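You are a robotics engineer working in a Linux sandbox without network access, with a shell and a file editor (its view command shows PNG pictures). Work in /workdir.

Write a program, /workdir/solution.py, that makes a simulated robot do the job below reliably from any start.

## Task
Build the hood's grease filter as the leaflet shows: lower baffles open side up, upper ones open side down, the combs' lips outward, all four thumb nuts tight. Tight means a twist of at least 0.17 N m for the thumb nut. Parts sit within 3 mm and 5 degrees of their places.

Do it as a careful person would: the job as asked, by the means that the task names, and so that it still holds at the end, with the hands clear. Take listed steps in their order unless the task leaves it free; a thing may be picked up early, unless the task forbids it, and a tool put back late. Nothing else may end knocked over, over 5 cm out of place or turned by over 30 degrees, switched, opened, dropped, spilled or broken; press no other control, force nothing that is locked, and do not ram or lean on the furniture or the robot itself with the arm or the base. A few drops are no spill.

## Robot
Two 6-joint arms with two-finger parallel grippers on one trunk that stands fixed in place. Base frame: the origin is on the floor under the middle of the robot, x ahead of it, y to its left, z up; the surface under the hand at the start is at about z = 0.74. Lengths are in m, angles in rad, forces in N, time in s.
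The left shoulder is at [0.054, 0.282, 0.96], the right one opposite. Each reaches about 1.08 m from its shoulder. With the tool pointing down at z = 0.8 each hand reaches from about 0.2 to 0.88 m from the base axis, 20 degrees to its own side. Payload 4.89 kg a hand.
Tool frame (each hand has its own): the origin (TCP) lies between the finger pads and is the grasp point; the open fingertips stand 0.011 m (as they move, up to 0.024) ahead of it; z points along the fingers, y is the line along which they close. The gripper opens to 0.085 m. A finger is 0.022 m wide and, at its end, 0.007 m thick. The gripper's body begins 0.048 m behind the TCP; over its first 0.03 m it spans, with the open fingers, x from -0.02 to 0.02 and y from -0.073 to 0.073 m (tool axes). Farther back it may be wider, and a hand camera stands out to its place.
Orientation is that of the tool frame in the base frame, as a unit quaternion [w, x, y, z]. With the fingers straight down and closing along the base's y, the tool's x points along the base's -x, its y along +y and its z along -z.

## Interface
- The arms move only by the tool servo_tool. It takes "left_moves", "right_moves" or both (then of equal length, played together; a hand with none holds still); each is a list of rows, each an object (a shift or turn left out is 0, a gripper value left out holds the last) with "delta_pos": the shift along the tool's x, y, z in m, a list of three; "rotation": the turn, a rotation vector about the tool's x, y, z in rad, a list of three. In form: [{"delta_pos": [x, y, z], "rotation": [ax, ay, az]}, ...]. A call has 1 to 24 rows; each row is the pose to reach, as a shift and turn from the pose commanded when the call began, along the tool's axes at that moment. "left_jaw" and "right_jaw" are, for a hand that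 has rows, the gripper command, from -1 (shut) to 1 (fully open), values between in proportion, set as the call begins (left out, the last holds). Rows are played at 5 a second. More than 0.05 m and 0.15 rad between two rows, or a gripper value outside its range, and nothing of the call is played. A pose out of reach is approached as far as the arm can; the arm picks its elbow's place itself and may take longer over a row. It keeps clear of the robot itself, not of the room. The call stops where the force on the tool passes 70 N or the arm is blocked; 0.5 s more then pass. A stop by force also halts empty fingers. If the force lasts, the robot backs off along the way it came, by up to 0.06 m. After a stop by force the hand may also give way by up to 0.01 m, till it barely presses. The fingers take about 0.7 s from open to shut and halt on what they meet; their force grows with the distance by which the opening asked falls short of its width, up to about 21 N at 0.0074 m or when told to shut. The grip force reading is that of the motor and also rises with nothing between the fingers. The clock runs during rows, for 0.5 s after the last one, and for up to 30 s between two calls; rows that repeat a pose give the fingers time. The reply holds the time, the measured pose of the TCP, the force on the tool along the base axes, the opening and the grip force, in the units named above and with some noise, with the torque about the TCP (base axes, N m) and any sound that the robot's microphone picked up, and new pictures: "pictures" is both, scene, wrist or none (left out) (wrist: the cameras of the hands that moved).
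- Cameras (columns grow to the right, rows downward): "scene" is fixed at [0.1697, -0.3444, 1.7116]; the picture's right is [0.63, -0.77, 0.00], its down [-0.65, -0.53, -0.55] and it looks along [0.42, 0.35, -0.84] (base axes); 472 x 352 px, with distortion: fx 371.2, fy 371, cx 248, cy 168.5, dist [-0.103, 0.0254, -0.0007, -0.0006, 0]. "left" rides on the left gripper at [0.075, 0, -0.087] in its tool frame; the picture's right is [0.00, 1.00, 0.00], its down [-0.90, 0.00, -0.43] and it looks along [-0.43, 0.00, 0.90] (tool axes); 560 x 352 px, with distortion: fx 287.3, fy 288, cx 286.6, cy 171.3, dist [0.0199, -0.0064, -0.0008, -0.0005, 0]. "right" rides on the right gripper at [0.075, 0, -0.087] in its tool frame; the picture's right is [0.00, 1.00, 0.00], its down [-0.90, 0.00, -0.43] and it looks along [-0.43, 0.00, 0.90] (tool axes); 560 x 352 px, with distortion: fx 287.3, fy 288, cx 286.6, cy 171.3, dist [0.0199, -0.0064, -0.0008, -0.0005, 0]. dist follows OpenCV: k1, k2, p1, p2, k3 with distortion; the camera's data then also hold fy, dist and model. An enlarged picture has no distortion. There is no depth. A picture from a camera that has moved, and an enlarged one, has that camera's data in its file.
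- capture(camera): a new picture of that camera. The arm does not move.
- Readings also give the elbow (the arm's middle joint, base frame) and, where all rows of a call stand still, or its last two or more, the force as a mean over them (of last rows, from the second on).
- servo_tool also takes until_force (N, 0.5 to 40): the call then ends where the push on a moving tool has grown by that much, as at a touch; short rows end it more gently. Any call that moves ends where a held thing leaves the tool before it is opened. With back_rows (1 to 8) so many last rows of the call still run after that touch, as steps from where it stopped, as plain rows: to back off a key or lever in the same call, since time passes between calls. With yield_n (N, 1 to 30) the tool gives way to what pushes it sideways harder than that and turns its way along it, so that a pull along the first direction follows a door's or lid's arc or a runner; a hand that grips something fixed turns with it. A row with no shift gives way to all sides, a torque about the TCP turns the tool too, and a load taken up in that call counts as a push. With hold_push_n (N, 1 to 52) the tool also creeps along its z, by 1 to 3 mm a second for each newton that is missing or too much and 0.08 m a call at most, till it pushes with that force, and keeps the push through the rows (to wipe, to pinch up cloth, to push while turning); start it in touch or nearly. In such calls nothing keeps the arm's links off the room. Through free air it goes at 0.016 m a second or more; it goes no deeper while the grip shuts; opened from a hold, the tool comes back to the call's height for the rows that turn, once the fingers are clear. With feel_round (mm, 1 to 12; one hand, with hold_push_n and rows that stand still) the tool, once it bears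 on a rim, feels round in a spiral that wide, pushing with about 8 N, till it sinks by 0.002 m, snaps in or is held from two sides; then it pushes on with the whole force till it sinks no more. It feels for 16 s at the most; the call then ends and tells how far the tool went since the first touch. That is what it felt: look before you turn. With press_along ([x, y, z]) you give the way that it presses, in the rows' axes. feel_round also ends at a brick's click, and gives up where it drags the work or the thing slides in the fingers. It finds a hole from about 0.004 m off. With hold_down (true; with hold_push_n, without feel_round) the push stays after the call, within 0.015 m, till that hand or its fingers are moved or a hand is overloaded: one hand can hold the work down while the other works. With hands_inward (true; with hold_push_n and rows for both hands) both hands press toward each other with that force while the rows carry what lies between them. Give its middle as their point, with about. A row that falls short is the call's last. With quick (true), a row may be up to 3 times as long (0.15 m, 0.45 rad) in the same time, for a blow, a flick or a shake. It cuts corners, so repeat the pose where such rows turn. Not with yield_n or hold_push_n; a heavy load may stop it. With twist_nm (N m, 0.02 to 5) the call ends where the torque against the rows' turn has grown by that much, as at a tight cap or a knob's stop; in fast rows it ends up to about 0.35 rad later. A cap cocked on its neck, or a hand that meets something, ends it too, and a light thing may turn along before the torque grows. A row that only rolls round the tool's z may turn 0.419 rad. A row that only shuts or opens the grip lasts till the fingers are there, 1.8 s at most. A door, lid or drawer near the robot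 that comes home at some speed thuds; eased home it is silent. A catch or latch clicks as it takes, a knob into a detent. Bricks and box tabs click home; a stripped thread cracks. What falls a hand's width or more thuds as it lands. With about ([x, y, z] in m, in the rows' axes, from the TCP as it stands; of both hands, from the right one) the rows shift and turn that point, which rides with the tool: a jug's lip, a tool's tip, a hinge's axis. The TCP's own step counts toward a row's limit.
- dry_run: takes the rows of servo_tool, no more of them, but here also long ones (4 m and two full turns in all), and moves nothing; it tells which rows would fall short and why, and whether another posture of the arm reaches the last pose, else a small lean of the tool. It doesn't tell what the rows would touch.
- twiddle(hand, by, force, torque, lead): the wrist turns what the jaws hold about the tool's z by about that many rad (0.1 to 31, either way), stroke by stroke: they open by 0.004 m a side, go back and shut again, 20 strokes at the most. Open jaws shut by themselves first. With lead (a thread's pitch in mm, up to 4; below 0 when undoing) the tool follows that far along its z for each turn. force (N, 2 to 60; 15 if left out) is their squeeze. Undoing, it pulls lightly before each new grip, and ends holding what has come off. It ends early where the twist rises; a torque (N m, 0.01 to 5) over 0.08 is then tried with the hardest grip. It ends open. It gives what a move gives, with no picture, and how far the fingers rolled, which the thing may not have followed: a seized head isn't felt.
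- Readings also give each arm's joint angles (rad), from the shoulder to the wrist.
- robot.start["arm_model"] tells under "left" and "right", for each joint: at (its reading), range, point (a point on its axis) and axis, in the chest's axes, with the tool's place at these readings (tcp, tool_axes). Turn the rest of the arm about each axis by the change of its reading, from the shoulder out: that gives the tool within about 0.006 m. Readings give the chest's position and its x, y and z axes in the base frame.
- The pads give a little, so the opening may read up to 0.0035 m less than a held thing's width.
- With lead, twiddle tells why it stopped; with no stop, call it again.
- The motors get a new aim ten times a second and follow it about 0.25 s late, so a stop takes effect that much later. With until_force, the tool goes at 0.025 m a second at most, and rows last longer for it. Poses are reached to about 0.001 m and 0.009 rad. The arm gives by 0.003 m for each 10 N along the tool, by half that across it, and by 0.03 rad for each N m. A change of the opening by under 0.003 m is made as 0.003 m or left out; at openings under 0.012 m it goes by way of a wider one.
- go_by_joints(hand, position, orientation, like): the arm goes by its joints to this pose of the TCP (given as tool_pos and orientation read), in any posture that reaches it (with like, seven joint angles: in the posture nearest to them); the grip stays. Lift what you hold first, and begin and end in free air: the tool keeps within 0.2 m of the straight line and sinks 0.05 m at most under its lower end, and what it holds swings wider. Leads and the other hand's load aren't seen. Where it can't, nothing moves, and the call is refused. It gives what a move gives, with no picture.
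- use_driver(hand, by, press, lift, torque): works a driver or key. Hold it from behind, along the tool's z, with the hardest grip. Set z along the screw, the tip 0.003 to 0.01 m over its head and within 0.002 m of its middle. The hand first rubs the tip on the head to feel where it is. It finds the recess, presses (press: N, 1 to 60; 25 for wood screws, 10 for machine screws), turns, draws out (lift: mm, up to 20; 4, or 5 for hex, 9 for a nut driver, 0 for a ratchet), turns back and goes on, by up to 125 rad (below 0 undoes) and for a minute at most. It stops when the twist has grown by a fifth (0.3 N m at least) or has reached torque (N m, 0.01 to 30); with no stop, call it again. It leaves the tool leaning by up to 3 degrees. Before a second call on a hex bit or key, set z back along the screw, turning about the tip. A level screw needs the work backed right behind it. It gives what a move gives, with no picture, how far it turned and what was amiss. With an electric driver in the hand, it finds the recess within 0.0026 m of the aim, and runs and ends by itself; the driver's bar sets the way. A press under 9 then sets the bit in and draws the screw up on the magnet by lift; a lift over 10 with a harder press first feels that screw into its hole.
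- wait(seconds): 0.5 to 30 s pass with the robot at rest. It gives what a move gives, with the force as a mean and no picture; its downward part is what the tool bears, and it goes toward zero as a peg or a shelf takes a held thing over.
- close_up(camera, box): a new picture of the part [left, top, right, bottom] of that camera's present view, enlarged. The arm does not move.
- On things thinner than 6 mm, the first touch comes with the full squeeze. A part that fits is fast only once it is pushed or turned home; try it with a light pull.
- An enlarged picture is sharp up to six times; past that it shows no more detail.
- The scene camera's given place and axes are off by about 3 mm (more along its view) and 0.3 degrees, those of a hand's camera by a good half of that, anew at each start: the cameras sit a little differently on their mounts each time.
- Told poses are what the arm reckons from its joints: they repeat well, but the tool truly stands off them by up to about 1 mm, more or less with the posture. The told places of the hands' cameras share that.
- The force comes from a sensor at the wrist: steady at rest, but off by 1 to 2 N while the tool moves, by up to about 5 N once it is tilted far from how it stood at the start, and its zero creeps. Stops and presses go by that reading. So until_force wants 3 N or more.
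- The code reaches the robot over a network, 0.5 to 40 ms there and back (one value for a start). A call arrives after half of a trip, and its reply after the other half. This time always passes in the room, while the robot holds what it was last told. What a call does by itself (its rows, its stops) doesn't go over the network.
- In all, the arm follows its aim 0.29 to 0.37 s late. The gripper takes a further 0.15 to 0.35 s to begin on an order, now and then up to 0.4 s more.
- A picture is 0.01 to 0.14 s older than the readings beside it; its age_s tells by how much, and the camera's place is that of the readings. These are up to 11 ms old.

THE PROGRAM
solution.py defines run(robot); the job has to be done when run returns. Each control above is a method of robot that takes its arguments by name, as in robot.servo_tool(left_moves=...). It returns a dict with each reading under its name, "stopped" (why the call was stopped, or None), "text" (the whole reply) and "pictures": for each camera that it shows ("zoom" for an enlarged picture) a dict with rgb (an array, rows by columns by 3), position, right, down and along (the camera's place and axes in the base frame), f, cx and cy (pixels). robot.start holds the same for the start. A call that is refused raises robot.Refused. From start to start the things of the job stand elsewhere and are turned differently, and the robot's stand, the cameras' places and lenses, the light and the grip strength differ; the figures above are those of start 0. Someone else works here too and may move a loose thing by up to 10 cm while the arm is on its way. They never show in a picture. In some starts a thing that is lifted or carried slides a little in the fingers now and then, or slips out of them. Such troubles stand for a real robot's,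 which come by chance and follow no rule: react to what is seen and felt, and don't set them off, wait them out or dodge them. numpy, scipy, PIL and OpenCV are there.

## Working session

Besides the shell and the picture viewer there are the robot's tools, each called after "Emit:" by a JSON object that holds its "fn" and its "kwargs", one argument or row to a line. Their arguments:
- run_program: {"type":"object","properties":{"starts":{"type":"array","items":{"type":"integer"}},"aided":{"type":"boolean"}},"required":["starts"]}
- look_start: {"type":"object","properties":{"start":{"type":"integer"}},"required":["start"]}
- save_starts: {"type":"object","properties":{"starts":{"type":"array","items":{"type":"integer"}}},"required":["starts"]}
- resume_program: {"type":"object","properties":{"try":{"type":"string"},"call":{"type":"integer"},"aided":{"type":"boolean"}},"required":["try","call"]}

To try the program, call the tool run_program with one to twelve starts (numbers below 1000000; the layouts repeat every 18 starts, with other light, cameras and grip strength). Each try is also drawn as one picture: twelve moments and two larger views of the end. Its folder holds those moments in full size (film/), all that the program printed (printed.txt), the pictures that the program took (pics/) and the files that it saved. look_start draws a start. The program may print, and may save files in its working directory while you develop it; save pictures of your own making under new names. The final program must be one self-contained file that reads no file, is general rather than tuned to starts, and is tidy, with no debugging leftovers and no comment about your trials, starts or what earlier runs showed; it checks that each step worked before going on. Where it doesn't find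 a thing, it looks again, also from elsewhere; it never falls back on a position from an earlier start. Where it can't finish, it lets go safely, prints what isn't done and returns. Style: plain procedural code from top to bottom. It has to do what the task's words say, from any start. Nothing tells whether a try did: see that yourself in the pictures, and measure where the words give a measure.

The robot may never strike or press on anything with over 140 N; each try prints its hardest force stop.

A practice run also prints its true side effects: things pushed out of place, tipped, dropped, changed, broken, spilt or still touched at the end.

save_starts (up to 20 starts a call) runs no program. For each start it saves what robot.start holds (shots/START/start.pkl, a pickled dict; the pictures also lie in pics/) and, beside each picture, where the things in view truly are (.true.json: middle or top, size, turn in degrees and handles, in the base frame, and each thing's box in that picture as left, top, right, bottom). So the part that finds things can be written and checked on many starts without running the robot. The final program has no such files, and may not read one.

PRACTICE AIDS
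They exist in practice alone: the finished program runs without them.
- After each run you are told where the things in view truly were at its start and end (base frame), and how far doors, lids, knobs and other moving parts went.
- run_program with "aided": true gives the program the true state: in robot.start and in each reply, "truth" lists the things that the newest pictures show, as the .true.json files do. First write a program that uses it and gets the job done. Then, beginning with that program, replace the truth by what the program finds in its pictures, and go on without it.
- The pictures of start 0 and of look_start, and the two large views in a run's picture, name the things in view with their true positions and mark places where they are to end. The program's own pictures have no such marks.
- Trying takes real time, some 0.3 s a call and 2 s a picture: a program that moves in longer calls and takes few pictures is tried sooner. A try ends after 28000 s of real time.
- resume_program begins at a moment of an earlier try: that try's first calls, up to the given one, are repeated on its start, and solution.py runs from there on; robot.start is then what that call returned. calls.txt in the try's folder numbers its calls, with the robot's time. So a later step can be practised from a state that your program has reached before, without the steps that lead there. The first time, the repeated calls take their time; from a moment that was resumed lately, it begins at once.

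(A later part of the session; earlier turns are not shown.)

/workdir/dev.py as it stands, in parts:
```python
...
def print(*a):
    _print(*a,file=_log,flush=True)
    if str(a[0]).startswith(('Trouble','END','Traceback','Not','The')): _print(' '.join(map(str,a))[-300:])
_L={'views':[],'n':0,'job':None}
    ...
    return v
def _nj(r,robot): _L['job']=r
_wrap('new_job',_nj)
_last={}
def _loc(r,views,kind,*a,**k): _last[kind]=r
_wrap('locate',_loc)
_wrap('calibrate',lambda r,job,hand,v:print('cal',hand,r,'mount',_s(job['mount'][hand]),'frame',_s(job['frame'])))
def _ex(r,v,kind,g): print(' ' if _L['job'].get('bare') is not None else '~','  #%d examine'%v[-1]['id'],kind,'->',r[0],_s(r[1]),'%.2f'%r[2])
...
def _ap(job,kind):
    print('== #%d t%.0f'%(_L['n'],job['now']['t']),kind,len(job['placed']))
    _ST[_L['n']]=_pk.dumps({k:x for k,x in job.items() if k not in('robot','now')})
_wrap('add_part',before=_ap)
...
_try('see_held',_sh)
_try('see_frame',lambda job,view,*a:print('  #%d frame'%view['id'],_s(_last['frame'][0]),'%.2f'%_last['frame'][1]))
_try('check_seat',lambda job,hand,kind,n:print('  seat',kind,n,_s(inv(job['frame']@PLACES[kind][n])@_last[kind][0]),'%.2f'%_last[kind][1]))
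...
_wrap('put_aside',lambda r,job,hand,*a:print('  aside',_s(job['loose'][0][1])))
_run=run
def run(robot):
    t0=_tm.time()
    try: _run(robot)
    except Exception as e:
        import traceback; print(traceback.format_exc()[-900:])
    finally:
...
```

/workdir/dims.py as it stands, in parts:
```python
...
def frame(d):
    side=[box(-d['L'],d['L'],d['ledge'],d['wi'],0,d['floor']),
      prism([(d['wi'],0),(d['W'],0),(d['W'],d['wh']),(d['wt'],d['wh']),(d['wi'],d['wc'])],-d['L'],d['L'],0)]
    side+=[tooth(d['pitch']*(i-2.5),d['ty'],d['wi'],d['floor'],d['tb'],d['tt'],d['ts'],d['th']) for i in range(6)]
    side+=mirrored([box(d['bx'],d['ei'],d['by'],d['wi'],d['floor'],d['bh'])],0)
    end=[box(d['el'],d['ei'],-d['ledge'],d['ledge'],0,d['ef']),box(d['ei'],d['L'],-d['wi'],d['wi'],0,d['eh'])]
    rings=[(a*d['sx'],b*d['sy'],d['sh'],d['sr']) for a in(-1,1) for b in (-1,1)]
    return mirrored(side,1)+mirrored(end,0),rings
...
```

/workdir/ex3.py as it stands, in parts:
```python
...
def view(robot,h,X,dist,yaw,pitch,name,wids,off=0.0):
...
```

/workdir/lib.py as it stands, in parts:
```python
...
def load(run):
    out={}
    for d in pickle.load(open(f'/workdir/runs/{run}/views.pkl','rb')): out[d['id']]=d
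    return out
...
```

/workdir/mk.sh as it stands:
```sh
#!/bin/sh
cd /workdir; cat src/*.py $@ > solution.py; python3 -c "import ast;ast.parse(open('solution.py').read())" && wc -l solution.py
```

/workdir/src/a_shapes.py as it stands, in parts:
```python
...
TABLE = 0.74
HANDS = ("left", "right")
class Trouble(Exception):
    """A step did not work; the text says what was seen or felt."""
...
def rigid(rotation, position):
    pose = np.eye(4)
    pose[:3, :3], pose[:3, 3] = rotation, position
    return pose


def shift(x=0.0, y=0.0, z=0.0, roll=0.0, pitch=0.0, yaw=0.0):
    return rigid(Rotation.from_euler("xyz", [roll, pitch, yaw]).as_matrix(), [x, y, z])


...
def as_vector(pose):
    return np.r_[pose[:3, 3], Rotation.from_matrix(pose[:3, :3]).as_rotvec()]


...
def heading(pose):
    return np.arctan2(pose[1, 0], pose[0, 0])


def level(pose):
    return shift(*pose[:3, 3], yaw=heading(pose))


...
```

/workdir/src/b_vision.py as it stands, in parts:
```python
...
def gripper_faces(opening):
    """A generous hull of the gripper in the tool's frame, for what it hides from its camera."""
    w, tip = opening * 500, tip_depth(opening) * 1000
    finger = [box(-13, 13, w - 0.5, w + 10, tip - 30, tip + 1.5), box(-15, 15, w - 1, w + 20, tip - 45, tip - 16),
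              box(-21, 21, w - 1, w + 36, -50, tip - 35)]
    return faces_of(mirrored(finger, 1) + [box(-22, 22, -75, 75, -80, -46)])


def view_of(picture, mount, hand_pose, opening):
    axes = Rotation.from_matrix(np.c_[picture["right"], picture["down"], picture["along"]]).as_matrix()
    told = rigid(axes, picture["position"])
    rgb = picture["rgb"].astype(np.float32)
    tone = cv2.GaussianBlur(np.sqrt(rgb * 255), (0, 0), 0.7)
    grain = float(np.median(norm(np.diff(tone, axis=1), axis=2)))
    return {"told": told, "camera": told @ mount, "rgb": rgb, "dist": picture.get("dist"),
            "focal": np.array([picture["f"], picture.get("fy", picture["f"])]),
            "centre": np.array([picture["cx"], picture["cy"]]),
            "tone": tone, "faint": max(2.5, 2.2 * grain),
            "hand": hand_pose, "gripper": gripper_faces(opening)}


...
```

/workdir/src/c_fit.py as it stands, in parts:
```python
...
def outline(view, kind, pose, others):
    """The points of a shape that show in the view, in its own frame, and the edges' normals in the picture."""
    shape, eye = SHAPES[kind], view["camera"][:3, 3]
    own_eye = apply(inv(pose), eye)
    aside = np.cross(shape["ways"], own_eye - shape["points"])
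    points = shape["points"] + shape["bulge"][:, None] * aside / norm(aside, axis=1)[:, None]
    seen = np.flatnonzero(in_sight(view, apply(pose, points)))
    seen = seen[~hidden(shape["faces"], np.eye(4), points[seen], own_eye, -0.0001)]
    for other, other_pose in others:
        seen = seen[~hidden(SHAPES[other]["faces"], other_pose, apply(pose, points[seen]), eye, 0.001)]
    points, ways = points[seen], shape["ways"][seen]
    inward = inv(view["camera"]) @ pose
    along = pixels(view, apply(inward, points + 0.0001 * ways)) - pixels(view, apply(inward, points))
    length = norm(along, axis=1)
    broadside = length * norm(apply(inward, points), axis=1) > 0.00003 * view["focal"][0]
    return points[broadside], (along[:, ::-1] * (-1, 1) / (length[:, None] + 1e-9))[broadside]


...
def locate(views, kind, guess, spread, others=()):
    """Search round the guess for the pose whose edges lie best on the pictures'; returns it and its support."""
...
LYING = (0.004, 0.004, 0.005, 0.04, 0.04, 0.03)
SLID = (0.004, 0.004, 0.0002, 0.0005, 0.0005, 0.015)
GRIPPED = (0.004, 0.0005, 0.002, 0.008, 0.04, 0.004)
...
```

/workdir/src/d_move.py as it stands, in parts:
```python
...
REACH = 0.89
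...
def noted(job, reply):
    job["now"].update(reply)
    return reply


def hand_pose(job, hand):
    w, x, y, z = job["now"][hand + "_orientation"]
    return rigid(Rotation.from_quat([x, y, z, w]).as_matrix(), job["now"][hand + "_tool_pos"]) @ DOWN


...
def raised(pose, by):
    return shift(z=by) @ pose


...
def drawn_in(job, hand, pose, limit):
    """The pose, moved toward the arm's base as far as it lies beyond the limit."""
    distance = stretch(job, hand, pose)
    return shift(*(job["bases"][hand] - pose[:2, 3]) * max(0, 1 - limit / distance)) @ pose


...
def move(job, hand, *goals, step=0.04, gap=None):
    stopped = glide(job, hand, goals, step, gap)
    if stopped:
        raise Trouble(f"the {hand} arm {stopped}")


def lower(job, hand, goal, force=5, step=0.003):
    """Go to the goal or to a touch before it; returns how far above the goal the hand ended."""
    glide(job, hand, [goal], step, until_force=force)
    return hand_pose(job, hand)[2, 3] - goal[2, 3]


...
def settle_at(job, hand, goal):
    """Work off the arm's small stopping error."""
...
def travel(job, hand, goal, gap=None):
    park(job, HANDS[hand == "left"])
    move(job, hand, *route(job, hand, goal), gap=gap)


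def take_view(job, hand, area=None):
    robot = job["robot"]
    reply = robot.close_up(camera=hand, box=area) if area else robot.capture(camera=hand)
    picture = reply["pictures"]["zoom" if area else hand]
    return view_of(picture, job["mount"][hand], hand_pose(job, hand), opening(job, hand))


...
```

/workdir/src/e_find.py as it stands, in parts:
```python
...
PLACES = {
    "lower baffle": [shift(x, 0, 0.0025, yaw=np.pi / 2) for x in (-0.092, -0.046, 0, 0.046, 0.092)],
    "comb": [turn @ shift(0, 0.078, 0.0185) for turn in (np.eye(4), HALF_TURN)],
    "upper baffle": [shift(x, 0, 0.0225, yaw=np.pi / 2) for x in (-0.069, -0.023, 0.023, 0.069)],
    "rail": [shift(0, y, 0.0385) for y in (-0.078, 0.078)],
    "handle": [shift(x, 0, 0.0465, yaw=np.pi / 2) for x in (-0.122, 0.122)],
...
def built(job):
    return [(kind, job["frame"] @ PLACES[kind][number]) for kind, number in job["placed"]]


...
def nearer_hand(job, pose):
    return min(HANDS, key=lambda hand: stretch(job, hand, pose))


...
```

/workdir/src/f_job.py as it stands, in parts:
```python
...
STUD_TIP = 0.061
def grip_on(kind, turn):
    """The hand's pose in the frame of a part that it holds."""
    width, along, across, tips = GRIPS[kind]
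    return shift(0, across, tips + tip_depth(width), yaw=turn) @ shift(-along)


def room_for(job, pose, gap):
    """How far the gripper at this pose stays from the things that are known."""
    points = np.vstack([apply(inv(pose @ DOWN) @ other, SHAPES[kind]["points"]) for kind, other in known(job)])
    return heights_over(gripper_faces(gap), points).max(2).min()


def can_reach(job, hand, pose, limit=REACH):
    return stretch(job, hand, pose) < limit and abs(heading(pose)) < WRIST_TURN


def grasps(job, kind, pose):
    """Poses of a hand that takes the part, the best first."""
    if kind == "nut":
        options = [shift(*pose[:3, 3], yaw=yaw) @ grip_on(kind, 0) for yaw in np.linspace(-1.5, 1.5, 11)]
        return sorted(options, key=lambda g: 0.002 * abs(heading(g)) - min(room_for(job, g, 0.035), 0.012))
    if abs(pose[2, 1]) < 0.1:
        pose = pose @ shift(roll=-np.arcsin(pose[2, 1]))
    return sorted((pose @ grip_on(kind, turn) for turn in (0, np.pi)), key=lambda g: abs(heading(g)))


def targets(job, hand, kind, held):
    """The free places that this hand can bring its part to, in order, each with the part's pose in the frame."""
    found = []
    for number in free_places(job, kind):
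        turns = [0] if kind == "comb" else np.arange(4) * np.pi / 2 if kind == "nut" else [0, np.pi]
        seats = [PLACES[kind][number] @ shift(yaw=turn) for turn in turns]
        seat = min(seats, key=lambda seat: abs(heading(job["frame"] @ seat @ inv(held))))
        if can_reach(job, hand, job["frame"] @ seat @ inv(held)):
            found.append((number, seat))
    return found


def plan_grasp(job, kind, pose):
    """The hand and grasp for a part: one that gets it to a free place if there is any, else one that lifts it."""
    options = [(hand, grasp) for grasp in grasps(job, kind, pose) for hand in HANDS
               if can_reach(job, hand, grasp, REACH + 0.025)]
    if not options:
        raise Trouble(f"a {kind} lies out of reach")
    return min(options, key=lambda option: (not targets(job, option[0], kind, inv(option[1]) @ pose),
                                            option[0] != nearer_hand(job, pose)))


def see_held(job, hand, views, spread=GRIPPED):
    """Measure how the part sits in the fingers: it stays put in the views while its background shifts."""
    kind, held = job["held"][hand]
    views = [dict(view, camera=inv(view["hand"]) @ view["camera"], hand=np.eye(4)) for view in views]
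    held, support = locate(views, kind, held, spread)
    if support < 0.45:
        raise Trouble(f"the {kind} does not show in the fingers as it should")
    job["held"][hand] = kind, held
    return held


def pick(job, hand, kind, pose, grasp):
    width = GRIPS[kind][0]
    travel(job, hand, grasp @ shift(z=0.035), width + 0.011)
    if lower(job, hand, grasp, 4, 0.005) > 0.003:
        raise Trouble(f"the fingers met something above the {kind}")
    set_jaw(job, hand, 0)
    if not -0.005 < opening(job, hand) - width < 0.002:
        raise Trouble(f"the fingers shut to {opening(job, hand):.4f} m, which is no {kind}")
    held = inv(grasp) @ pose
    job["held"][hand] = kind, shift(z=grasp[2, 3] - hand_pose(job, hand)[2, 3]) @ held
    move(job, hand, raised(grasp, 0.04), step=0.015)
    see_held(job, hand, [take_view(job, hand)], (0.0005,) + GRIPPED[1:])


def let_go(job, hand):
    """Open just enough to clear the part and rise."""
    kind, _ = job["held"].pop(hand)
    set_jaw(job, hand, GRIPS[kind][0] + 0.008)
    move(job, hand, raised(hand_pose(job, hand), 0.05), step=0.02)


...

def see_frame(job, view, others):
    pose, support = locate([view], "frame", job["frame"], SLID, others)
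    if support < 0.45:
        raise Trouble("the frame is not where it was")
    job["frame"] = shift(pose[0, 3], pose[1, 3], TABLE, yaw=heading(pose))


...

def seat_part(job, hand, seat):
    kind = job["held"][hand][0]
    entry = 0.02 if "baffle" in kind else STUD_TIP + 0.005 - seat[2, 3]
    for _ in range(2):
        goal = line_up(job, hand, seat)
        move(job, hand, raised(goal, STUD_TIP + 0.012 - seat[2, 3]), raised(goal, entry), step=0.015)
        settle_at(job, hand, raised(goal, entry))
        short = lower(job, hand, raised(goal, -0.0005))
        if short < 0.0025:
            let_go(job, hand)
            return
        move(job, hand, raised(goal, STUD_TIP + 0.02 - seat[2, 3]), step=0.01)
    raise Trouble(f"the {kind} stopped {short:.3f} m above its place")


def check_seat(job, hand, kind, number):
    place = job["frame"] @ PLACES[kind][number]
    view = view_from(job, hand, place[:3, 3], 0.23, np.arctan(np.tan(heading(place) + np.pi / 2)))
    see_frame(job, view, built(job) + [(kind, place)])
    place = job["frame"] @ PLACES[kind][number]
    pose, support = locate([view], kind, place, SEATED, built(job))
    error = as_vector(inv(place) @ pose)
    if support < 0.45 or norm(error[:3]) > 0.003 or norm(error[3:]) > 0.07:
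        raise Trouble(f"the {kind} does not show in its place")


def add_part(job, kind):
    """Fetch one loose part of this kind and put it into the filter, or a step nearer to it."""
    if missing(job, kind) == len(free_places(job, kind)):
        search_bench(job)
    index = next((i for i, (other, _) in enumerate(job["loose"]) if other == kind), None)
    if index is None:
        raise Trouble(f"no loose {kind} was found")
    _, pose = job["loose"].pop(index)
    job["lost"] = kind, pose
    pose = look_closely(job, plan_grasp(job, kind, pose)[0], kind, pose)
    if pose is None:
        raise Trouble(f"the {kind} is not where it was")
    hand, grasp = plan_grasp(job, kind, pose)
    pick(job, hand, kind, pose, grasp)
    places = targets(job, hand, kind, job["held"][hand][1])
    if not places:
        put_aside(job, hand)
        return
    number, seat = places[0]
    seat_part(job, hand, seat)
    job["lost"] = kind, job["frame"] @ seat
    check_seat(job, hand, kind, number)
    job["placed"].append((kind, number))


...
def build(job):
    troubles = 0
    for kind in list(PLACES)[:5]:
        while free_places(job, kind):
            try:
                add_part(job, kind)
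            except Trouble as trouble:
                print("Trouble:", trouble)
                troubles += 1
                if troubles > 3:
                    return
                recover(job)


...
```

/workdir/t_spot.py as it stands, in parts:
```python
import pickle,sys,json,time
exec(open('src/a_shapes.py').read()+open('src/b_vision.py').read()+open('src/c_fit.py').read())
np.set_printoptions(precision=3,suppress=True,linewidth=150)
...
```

```bash
cd /workdir && python3 - <<'E'
s=open('src/f_job.py').read()
a=s.index('def grasps'); b=s.index('def targets')
s=s[:a]+'''def grasps(job, kind, pose):
    """Ways to take the part, the best first: each the hand's pose and the part's pose in the hand."""
    if kind == "nut":
        options = [(shift(*pose[:3, 3], yaw=yaw) @ grip_on(kind, 0), inv(grip_on(kind, 0)))
                   for yaw in np.linspace(-1.5, 1.5, 11)]
        return sorted(options, key=lambda way: 0.002 * abs(heading(way[0])) - min(room_for(job, way[0], 0.035), 0.012))
    roll, pitch, yaw = Rotation.from_matrix(pose[:3, :3]).as_euler("xyz")
    pose = shift(*pose[:3, 3], roll * (abs(roll) > 0.1), pitch * (abs(pitch) > 0.02), yaw)
    options = [(pose @ grip_on(kind, turn), inv(grip_on(kind, turn))) for turn in (0, np.pi)]
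    return sorted(options, key=lambda way: abs(heading(way[0])))


'''+s[b:]
a=s.index('    options = [(hand, grasp) for'); b=s.index('def see_held')
s=s[:a]+'''    options = [(hand, grasp, held) for grasp, held in grasps(job, kind, pose) for hand in HANDS
               if can_reach(job, hand, grasp, REACH + 0.025)]
    if not options:
        raise Trouble(f"a {kind} lies out of reach")
    return min(options, key=lambda way: (not targets(job, way[0], kind, way[2]), way[0] != nearer_hand(job, pose)))


'''+s[b:]
s=s.replace("def pick(job, hand, kind, pose, grasp):","def pick(job, hand, kind, grasp, held):").replace("    held = inv(grasp) @ pose\n","")
s=s.replace("    hand, grasp = plan_grasp(job, kind, pose)\n    pick(job, hand, kind, pose, grasp)","    hand, grasp, held = plan_grasp(job, kind, pose)\n    pick(job, hand, kind, grasp, held)")
a=s.index('def see_frame'); b=s.index('def seat_part')
s=s[:a]+'''def see_frame(job, views, others):
    guess = raised(job["frame"], TABLE - job["frame"][2, 3])
    pose, support = locate(views, "frame", guess, SLID, others)
    if support < 0.45:
        raise Trouble("the frame is not where it was")
    job["frame"] = level(pose)


def overlook(job, hand, over):
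    """A pose at the same height and heading from which the camera sees one whole side of the frame."""
    turn = heading(inv(job["frame"]) @ over)
    pose = job["frame"] @ shift(yaw=turn) @ shift(-0.076 if abs(np.cos(turn)) > 0.7 else -0.033)
    return drawn_in(job, hand, rigid(over[:3, :3], [pose[0, 3], pose[1, 3], over[2, 3]]), REACH)


def line_up(job, hand, seat):
    """Hold the part over its place and judge part and frame in the same pictures; returns the hand's goal."""
    for _ in range(4):
        kind, before = job["held"][hand]
        over = raised(job["frame"] @ seat, STUD_TIP + 0.02 - seat[2, 3]) @ inv(before)
        views = []
        for pose in (overlook(job, hand, over), over):
            travel(job, hand, pose)
            views.append(take_view(job, hand))
        held = see_held(job, hand, views)
        see_frame(job, [dict(view, holds=[(kind, view["hand"] @ held)]) for view in views], built(job))
        goal = job["frame"] @ seat @ inv(held)
        if norm(goal[:2, 3] - over[:2, 3]) < 0.003 and norm(as_vector(inv(before) @ held)[3:5]) < 0.04:
            return goal
    raise Trouble(f"the {kind} would not stay lined up")


'''+s[b:]
s=s.replace("see_frame(job, view, built(job) + [(kind, place)])","see_frame(job, [view], built(job) + [(kind, place)])")
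s=s.replace('''def check_seat''','''def screw_on(job, hand, seat):
    robot = job["robot"]
    goal = line_up(job, hand, seat)
    start = raised(goal, STUD_TIP + 0.004 - seat[2, 3])
    move(job, hand, raised(start, 0.008), start, step=0.01)
    settle_at(job, hand, start)
    short = lower(job, hand, goal, 4, 0.002)
    for _ in range(3):
        reply = noted(job, robot.twiddle(hand=hand, by=31, lead=1.0, torque=0.25))
        print(reply["text"], (hand_pose(job, hand) - goal)[:3, 3] * 1000)
    let_go(job, hand)


def check_seat''')
s=s.replace("    seat_part(job, hand, seat)\n    job","    (screw_on if kind == \"nut\" else seat_part)(job, hand, seat)\n    job")
s=s.replace("list(PLACES)[:5]","PLACES")
s=s.replace("troubles > 3","troubles > 3 or kind == 'nut'")
open('src/f_job.py','w').write(s)
s=open('src/c_fit.py').read()
s=s.replace("for other, other_pose in others:","for other, other_pose in [*others, *view[\"holds\"]]:")
s=s.replace("SLID = (0.004, 0.004, 0.0002,","SLID = (0.004, 0.004, 0.0003,")
open('src/c_fit.py','w').write(s)
s=open('src/b_vision.py').read()
s=s.replace('''"gripper": gripper_faces(opening)}''','''"gripper": gripper_faces(opening), "holds": []}''')
open('src/b_vision.py','w').write(s)
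s=open('dev.py').read()
s=s.replace("print('  #%d frame'%view['id']","print('  #%d frame'%view[-1]['id']")
s=s.replace("_run=run\n","""_run=run
if 'RESUME' in globals():
    def start_looking(job):
        import base64
        job.update(_pk.loads(base64.b64decode(RESUME[1]))); _L['n']=RESUME[0]
""")
s=s.replace("""def _nj(r,robot): _L['job']=r""","""def _nj(r,robot): _L['job']=r
if 'RESUME' in globals():
    _nj0=new_job
    def new_job(robot):
        robot.start.setdefault('arm_model',{h:{'point':[[0.06,s*0.42,0]]} for h,s in(('left',1),('right',-1))}); robot.start.setdefault('chest position',[0,0,0.96])
        job=_nj0(robot); job['now'].update(RESUME[2]); job['now'].update(robot.start); return job""")
open('dev.py','w').write(s)
s=open('dev.py').read()
s=s.replace("_ST[_L['n']]=_pk.dumps({k:x for k,x in job.items() if k not in('robot','now')})","_ST[_L['n']]=(_pk.dumps({k:x for k,x in job.items() if k not in('robot','now')}),{k:x for k,x in job['now'].items() if k.startswith(('left_','right_')) or k=='t'})")
open('dev.py','w').write(s)
E
cat > res.py <<'E'
import sys,pickle,base64,os
run,n=sys.argv[1],int(sys.argv[2])
st=pickle.load(open(f'runs/{run}/states.pkl','rb'))[n]
now={}
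if isinstance(st,tuple): st,now=st
open('resume_state.txt','w').write(f'\nRESUME=({n},"{base64.b64encode(st).decode()}",{now!r})\n')
os.system('./mk.sh resume_state.txt dev.py '+' '.join(sys.argv[3:]))
E
python3 res.py 012_start3 339; sed -n '337,341p' runs/012_start3/calls.txt | cut -c1-150
```

```text
1078 solution.py
337 576.2 s servo_tool
338 579.8 s servo_tool
339 579.8 s capture
340 584.7 s servo_tool
341 588.9 s servo_tool
```

Emit:
{"fn": "resume_program", "kwargs": {
  "try": "012_start3",
  "call": 339
}}

```text
start 3: the program ran to its end; ended at 1123 s after 138 calls; force stops 0; side effects: none; picture: runs/013_start3/film.png
truly, at the start (base frame, m): grease filter frame middle [0.58, 0.084, 0.771], turned -8.0 degrees; baffle middle [0.577, 0.599, 0.748], turned 130.0 degrees; baffle middle [0.665, 0.456, 0.756], turned -90.0 degrees; baffle middle [0.648, 0.393, 0.756], turned 84.0 degrees; baffle middle [0.665, 0.336, 0.756], turned -90.0 degrees; baffle middle [0.639, 0.268, 0.756], turned 85.0 degrees; baffle middle [0.665, -0.167, 0.756], turned 90.0 degrees; baffle middle [0.665, -0.229, 0.756], turned 90.0 degrees; baffle middle [0.665, -0.291, 0.756], turned 90.0 degrees; baffle middle [0.665, -0.353, 0.756], turned 90.0 degrees; spacer comb middle [0.798, 0.396, 0.766], turned 90.0 degrees; clamp rail middle [0.807, 0.081, 0.76], turned -90.0 degrees; filter handle middle [0.665, -0.412, 0.767], turned 0.0 degrees; spacer comb middle [0.86, 0.396, 0.766], turned -90.0 degrees; clamp rail middle [0.863, 0.081, 0.76], turned -90.0 degrees; filter handle middle [0.557, -0.469, 0.766], turned -175.0 degrees
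truly, at the end (base frame, m): grease filter frame middle [0.58, 0.084, 0.771], turned -8.0 degrees; baffle middle [0.535, 0.09, 0.751], turned 172.0 degrees; baffle middle [0.58, 0.083, 0.751], turned -8.0 degrees; baffle middle [0.626, 0.078, 0.751], turned 172.0 degrees; baffle middle [0.671, 0.071, 0.751], turned -8.0 degrees; baffle middle [0.489, 0.096, 0.751], turned 172.0 degrees; baffle middle [0.648, 0.074, 0.771], turned 172.0 degrees; baffle middle [0.557, 0.088, 0.771], turned 172.0 degrees; baffle middle [0.603, 0.081, 0.771], turned 172.0 degrees; baffle middle [0.511, 0.093, 0.771], turned 172.0 degrees; spacer comb middle [0.591, 0.163, 0.769], turned -8.0 degrees; clamp rail middle [0.59, 0.161, 0.784], turned -8.0 degrees; filter handle middle [0.7, 0.066, 0.807], turned 82.0 degrees; spacer comb middle [0.568, 0.005, 0.769], turned 172.0 degrees; clamp rail middle [0.569, 0.006, 0.784], turned -8.0 degrees; filter handle middle [0.458, 0.102, 0.807], turned -98.0 degrees
Trouble: the nut does not show in its place
END calls 477 placed 16 t 1122 real 517
```

```bash
cd /workdir && cut -c1-420 runs/013_start3/log.txt | grep -v -E '^(left|right)_|^chest'; tail -22 runs/013_start3/calls.txt
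```

```text
== #339 t580 rail 11
    #344 examine rail -> rail [806.6 80.6 754.9 2.1 -0.0 90.1] 0.83
  #346 lower short -0.7 F [-0.2, -0.3, 1.0]
  #349 held [0.0 0.2 -27.3 0.0 0.3 179.8] 0.92
  picked left w 22.1 f 25.1 F [-0.6, -0.2, -1.0]
  #353 held [0.0 0.1 -27.0 0.0 -0.6 179.8] 0.80
  #353 frame [579.6 84.1 739.6 0.0 0.0 172.1] 0.85
  #359 lower short 0.2 F [1.3, -0.5, -0.8]
  #363 frame [579.7 83.6 739.8 0.0 -0.0 172.3] 0.63
  seat rail 0 [0.1 -0.2 -0.1 0.1 -0.5 -0.2] 0.75
== #363 t622 rail 12
    #367 examine rail -> rail [863.1 80.6 754.7 1.2 -0.1 90.1] 0.90
  #369 lower short -0.1 F [-0.6, -0.4, 0.7]
  #372 held [-0.0 0.0 -28.0 0.0 0.3 -179.9] 0.93
  picked left w 22.1 f 25.0 F [-0.3, -0.2, -1.2]
  #376 held [-0.1 0.3 -27.7 0.0 0.6 -179.8] 0.80
  #376 frame [580.1 84.3 739.6 0.0 0.0 172.1] 0.84
  #382 lower short 0.1 F [-0.7, 0.1, -0.6]
  #386 frame [579.6 84.0 739.9 -0.0 0.0 172.1] 0.76
  seat rail 1 [-0.4 0.1 0.1 -0.1 0.0 -0.2] 0.72
== #386 t660 handle 13
    #391 examine handle -> handle [666.0 -411.1 748.6 -0.8 0.3 0.2] 0.73
  #393 lower short 0.5 F [-0.6, 0.4, 0.3]
  #396 held [0.6 0.0 -48.2 -0.2 -0.5 -0.1] 0.63
  picked right w 14.1 f 24.4 F [-0.1, 0.2, -1.8]
  #400 held [0.5 -0.8 -48.6 -0.1 -0.9 -0.2] 0.66
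  #400 frame [580.4 85.0 740.7 -0.0 -0.0 172.0] 0.68
  #406 lower short 0.9 F [-0.3, -0.4, 0.1]
  #410 frame [579.9 84.0 740.0 -0.0 0.0 172.2] 0.65
  seat handle 0 [-0.2 1.0 0.2 -0.6 0.0 -0.0] 0.71
== #410 t703 handle 14
    #414 examine handle -> handle [559.7 -468.9 747.5 1.0 -4.5 4.7] 0.70
  #416 lower short 0.3 F [-0.5, -0.3, -0.4]
  #419 held [0.7 -0.2 -48.7 -0.3 0.5 -0.1] 0.66
  picked right w 14.1 f 24.4 F [-0.5, 0.6, -2.3]
  #423 held [0.6 -1.3 -47.6 -0.4 -0.8 -0.1] 0.63
  #423 frame [580.7 84.9 740.7 -0.0 -0.0 172.0] 0.63
  #429 lower short 0.6 F [-0.2, -0.4, 0.4]
  #433 frame [580.8 84.3 740.2 0.0 0.0 171.8] 0.64
  seat handle 1 [0.2 -0.5 0.1 -0.8 0.0 0.3] 0.73
== #433 t742 nut 15
    #437 examine nut -> nut [650.6 -85.6 749.1 -0.8 1.2 -0.0] 0.51
  #439 lower short 0.3 F [0.0, 0.0, 0.1]
  #442 held [0.2 -0.0 -32.6 0.0 0.9 -0.0] 0.75
  picked right w 23.5 f 24.9 F [-0.3, 0.3, -1.0]
  #446 held [0.8 0.1 -33.7 -0.0 0.9 -0.0] 0.73
  #446 frame [580.7 84.4 740.7 -0.0 -0.0 172.0] 0.77
   #448 t763 STOP stopped in row 7 (right hand): the force on the tool changed by as much as was asked; the commanded pose now lies on the row's line, as far along as t
  #448 lower short 6.0 F [-0.6, 0.0, 0.1]
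t: 825.8
fingers rolled: 17.628
strokes: 7 [0.1 0.4 3.9]
t: 888.4
fingers rolled: 15.708
strokes: 6 [-0.6 -0.9  2.2]
   #451 t925 STOP the twist at the wrist rose to the torque asked for
t: 924.9
fingers rolled: 5.672
strokes: 4
stopped: the twist at the wrist rose to the torque asked for [-0.3  0.3  1.9]
  #455 frame [580.5 84.4 740.4 -0.0 0.0 172.1] 0.84
  seat nut 0 [0.8 -0.4 -0.2 -0.0 0.0 -0.0] 0.80
== #455 t933 nut 16
    #459 examine nut -> nut [586.0 -104.8 748.9 -1.1 1.3 -0.0] 0.51
  #461 lower short -0.3 F [0.2, 0.0, 0.2]
  #464 held [0.2 0.3 -32.0 -0.0 1.1 -0.0] 0.77
  picked right w 23.1 f 24.8 F [0.6, -0.1, -0.9]
  #468 held [1.0 -0.0 -33.0 0.0 0.3 0.0] 0.76
  #468 frame [580.3 84.3 740.2 0.0 0.0 171.9] 0.74
   #470 t957 STOP stopped in row 7 (right hand): the force on the tool changed by as much as was asked; the commanded pose now lies on the row's line, as far along as t
  #470 lower short 6.3 F [0.2, 0.0, 0.0]
t: 1019.1
fingers rolled: 17.628
strokes: 7 [-0.4  0.3  3.4]
t: 1080.8
fingers rolled: 15.708
strokes: 6 [0.1 0.  0.6]
   #473 t1118 STOP the twist at the wrist rose to the torque asked for
t: 1117.5
fingers rolled: 4.328
strokes: 4
stopped: the twist at the wrist rose to the torque asked for [ 0.6 -0.1  0.1]
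  #477 frame [581.9 87.9 740.1 -0.0 -0.0 173.1] 0.69
  seat nut 1 [-0.5 5.1 -1.6 -0.4 -0.1 0.0] 0.90
Trouble: the nut does not show in its place
END calls 477 placed 16 t 1122 real 517
456 937.5 s servo_tool
457 937.5 s close_up
458 939.5 s servo_tool
459 939.6 s close_up
460 942.3 s servo_tool
461 944.6 s servo_tool
462 946.6 s servo_tool
463 948.0 s servo_tool
464 948.0 s capture
465 950.8 s servo_tool
466 950.8 s capture
467 953.2 s servo_tool
468 953.3 s capture
469 954.9 s servo_tool
470 956.8 s servo_tool
471 1019.1 s twiddle
472 1080.8 s twiddle
473 1117.5 s twiddle
474 1118.9 s servo_tool
475 1120.3 s servo_tool
476 1122.5 s servo_tool
477 1122.6 s capture
```

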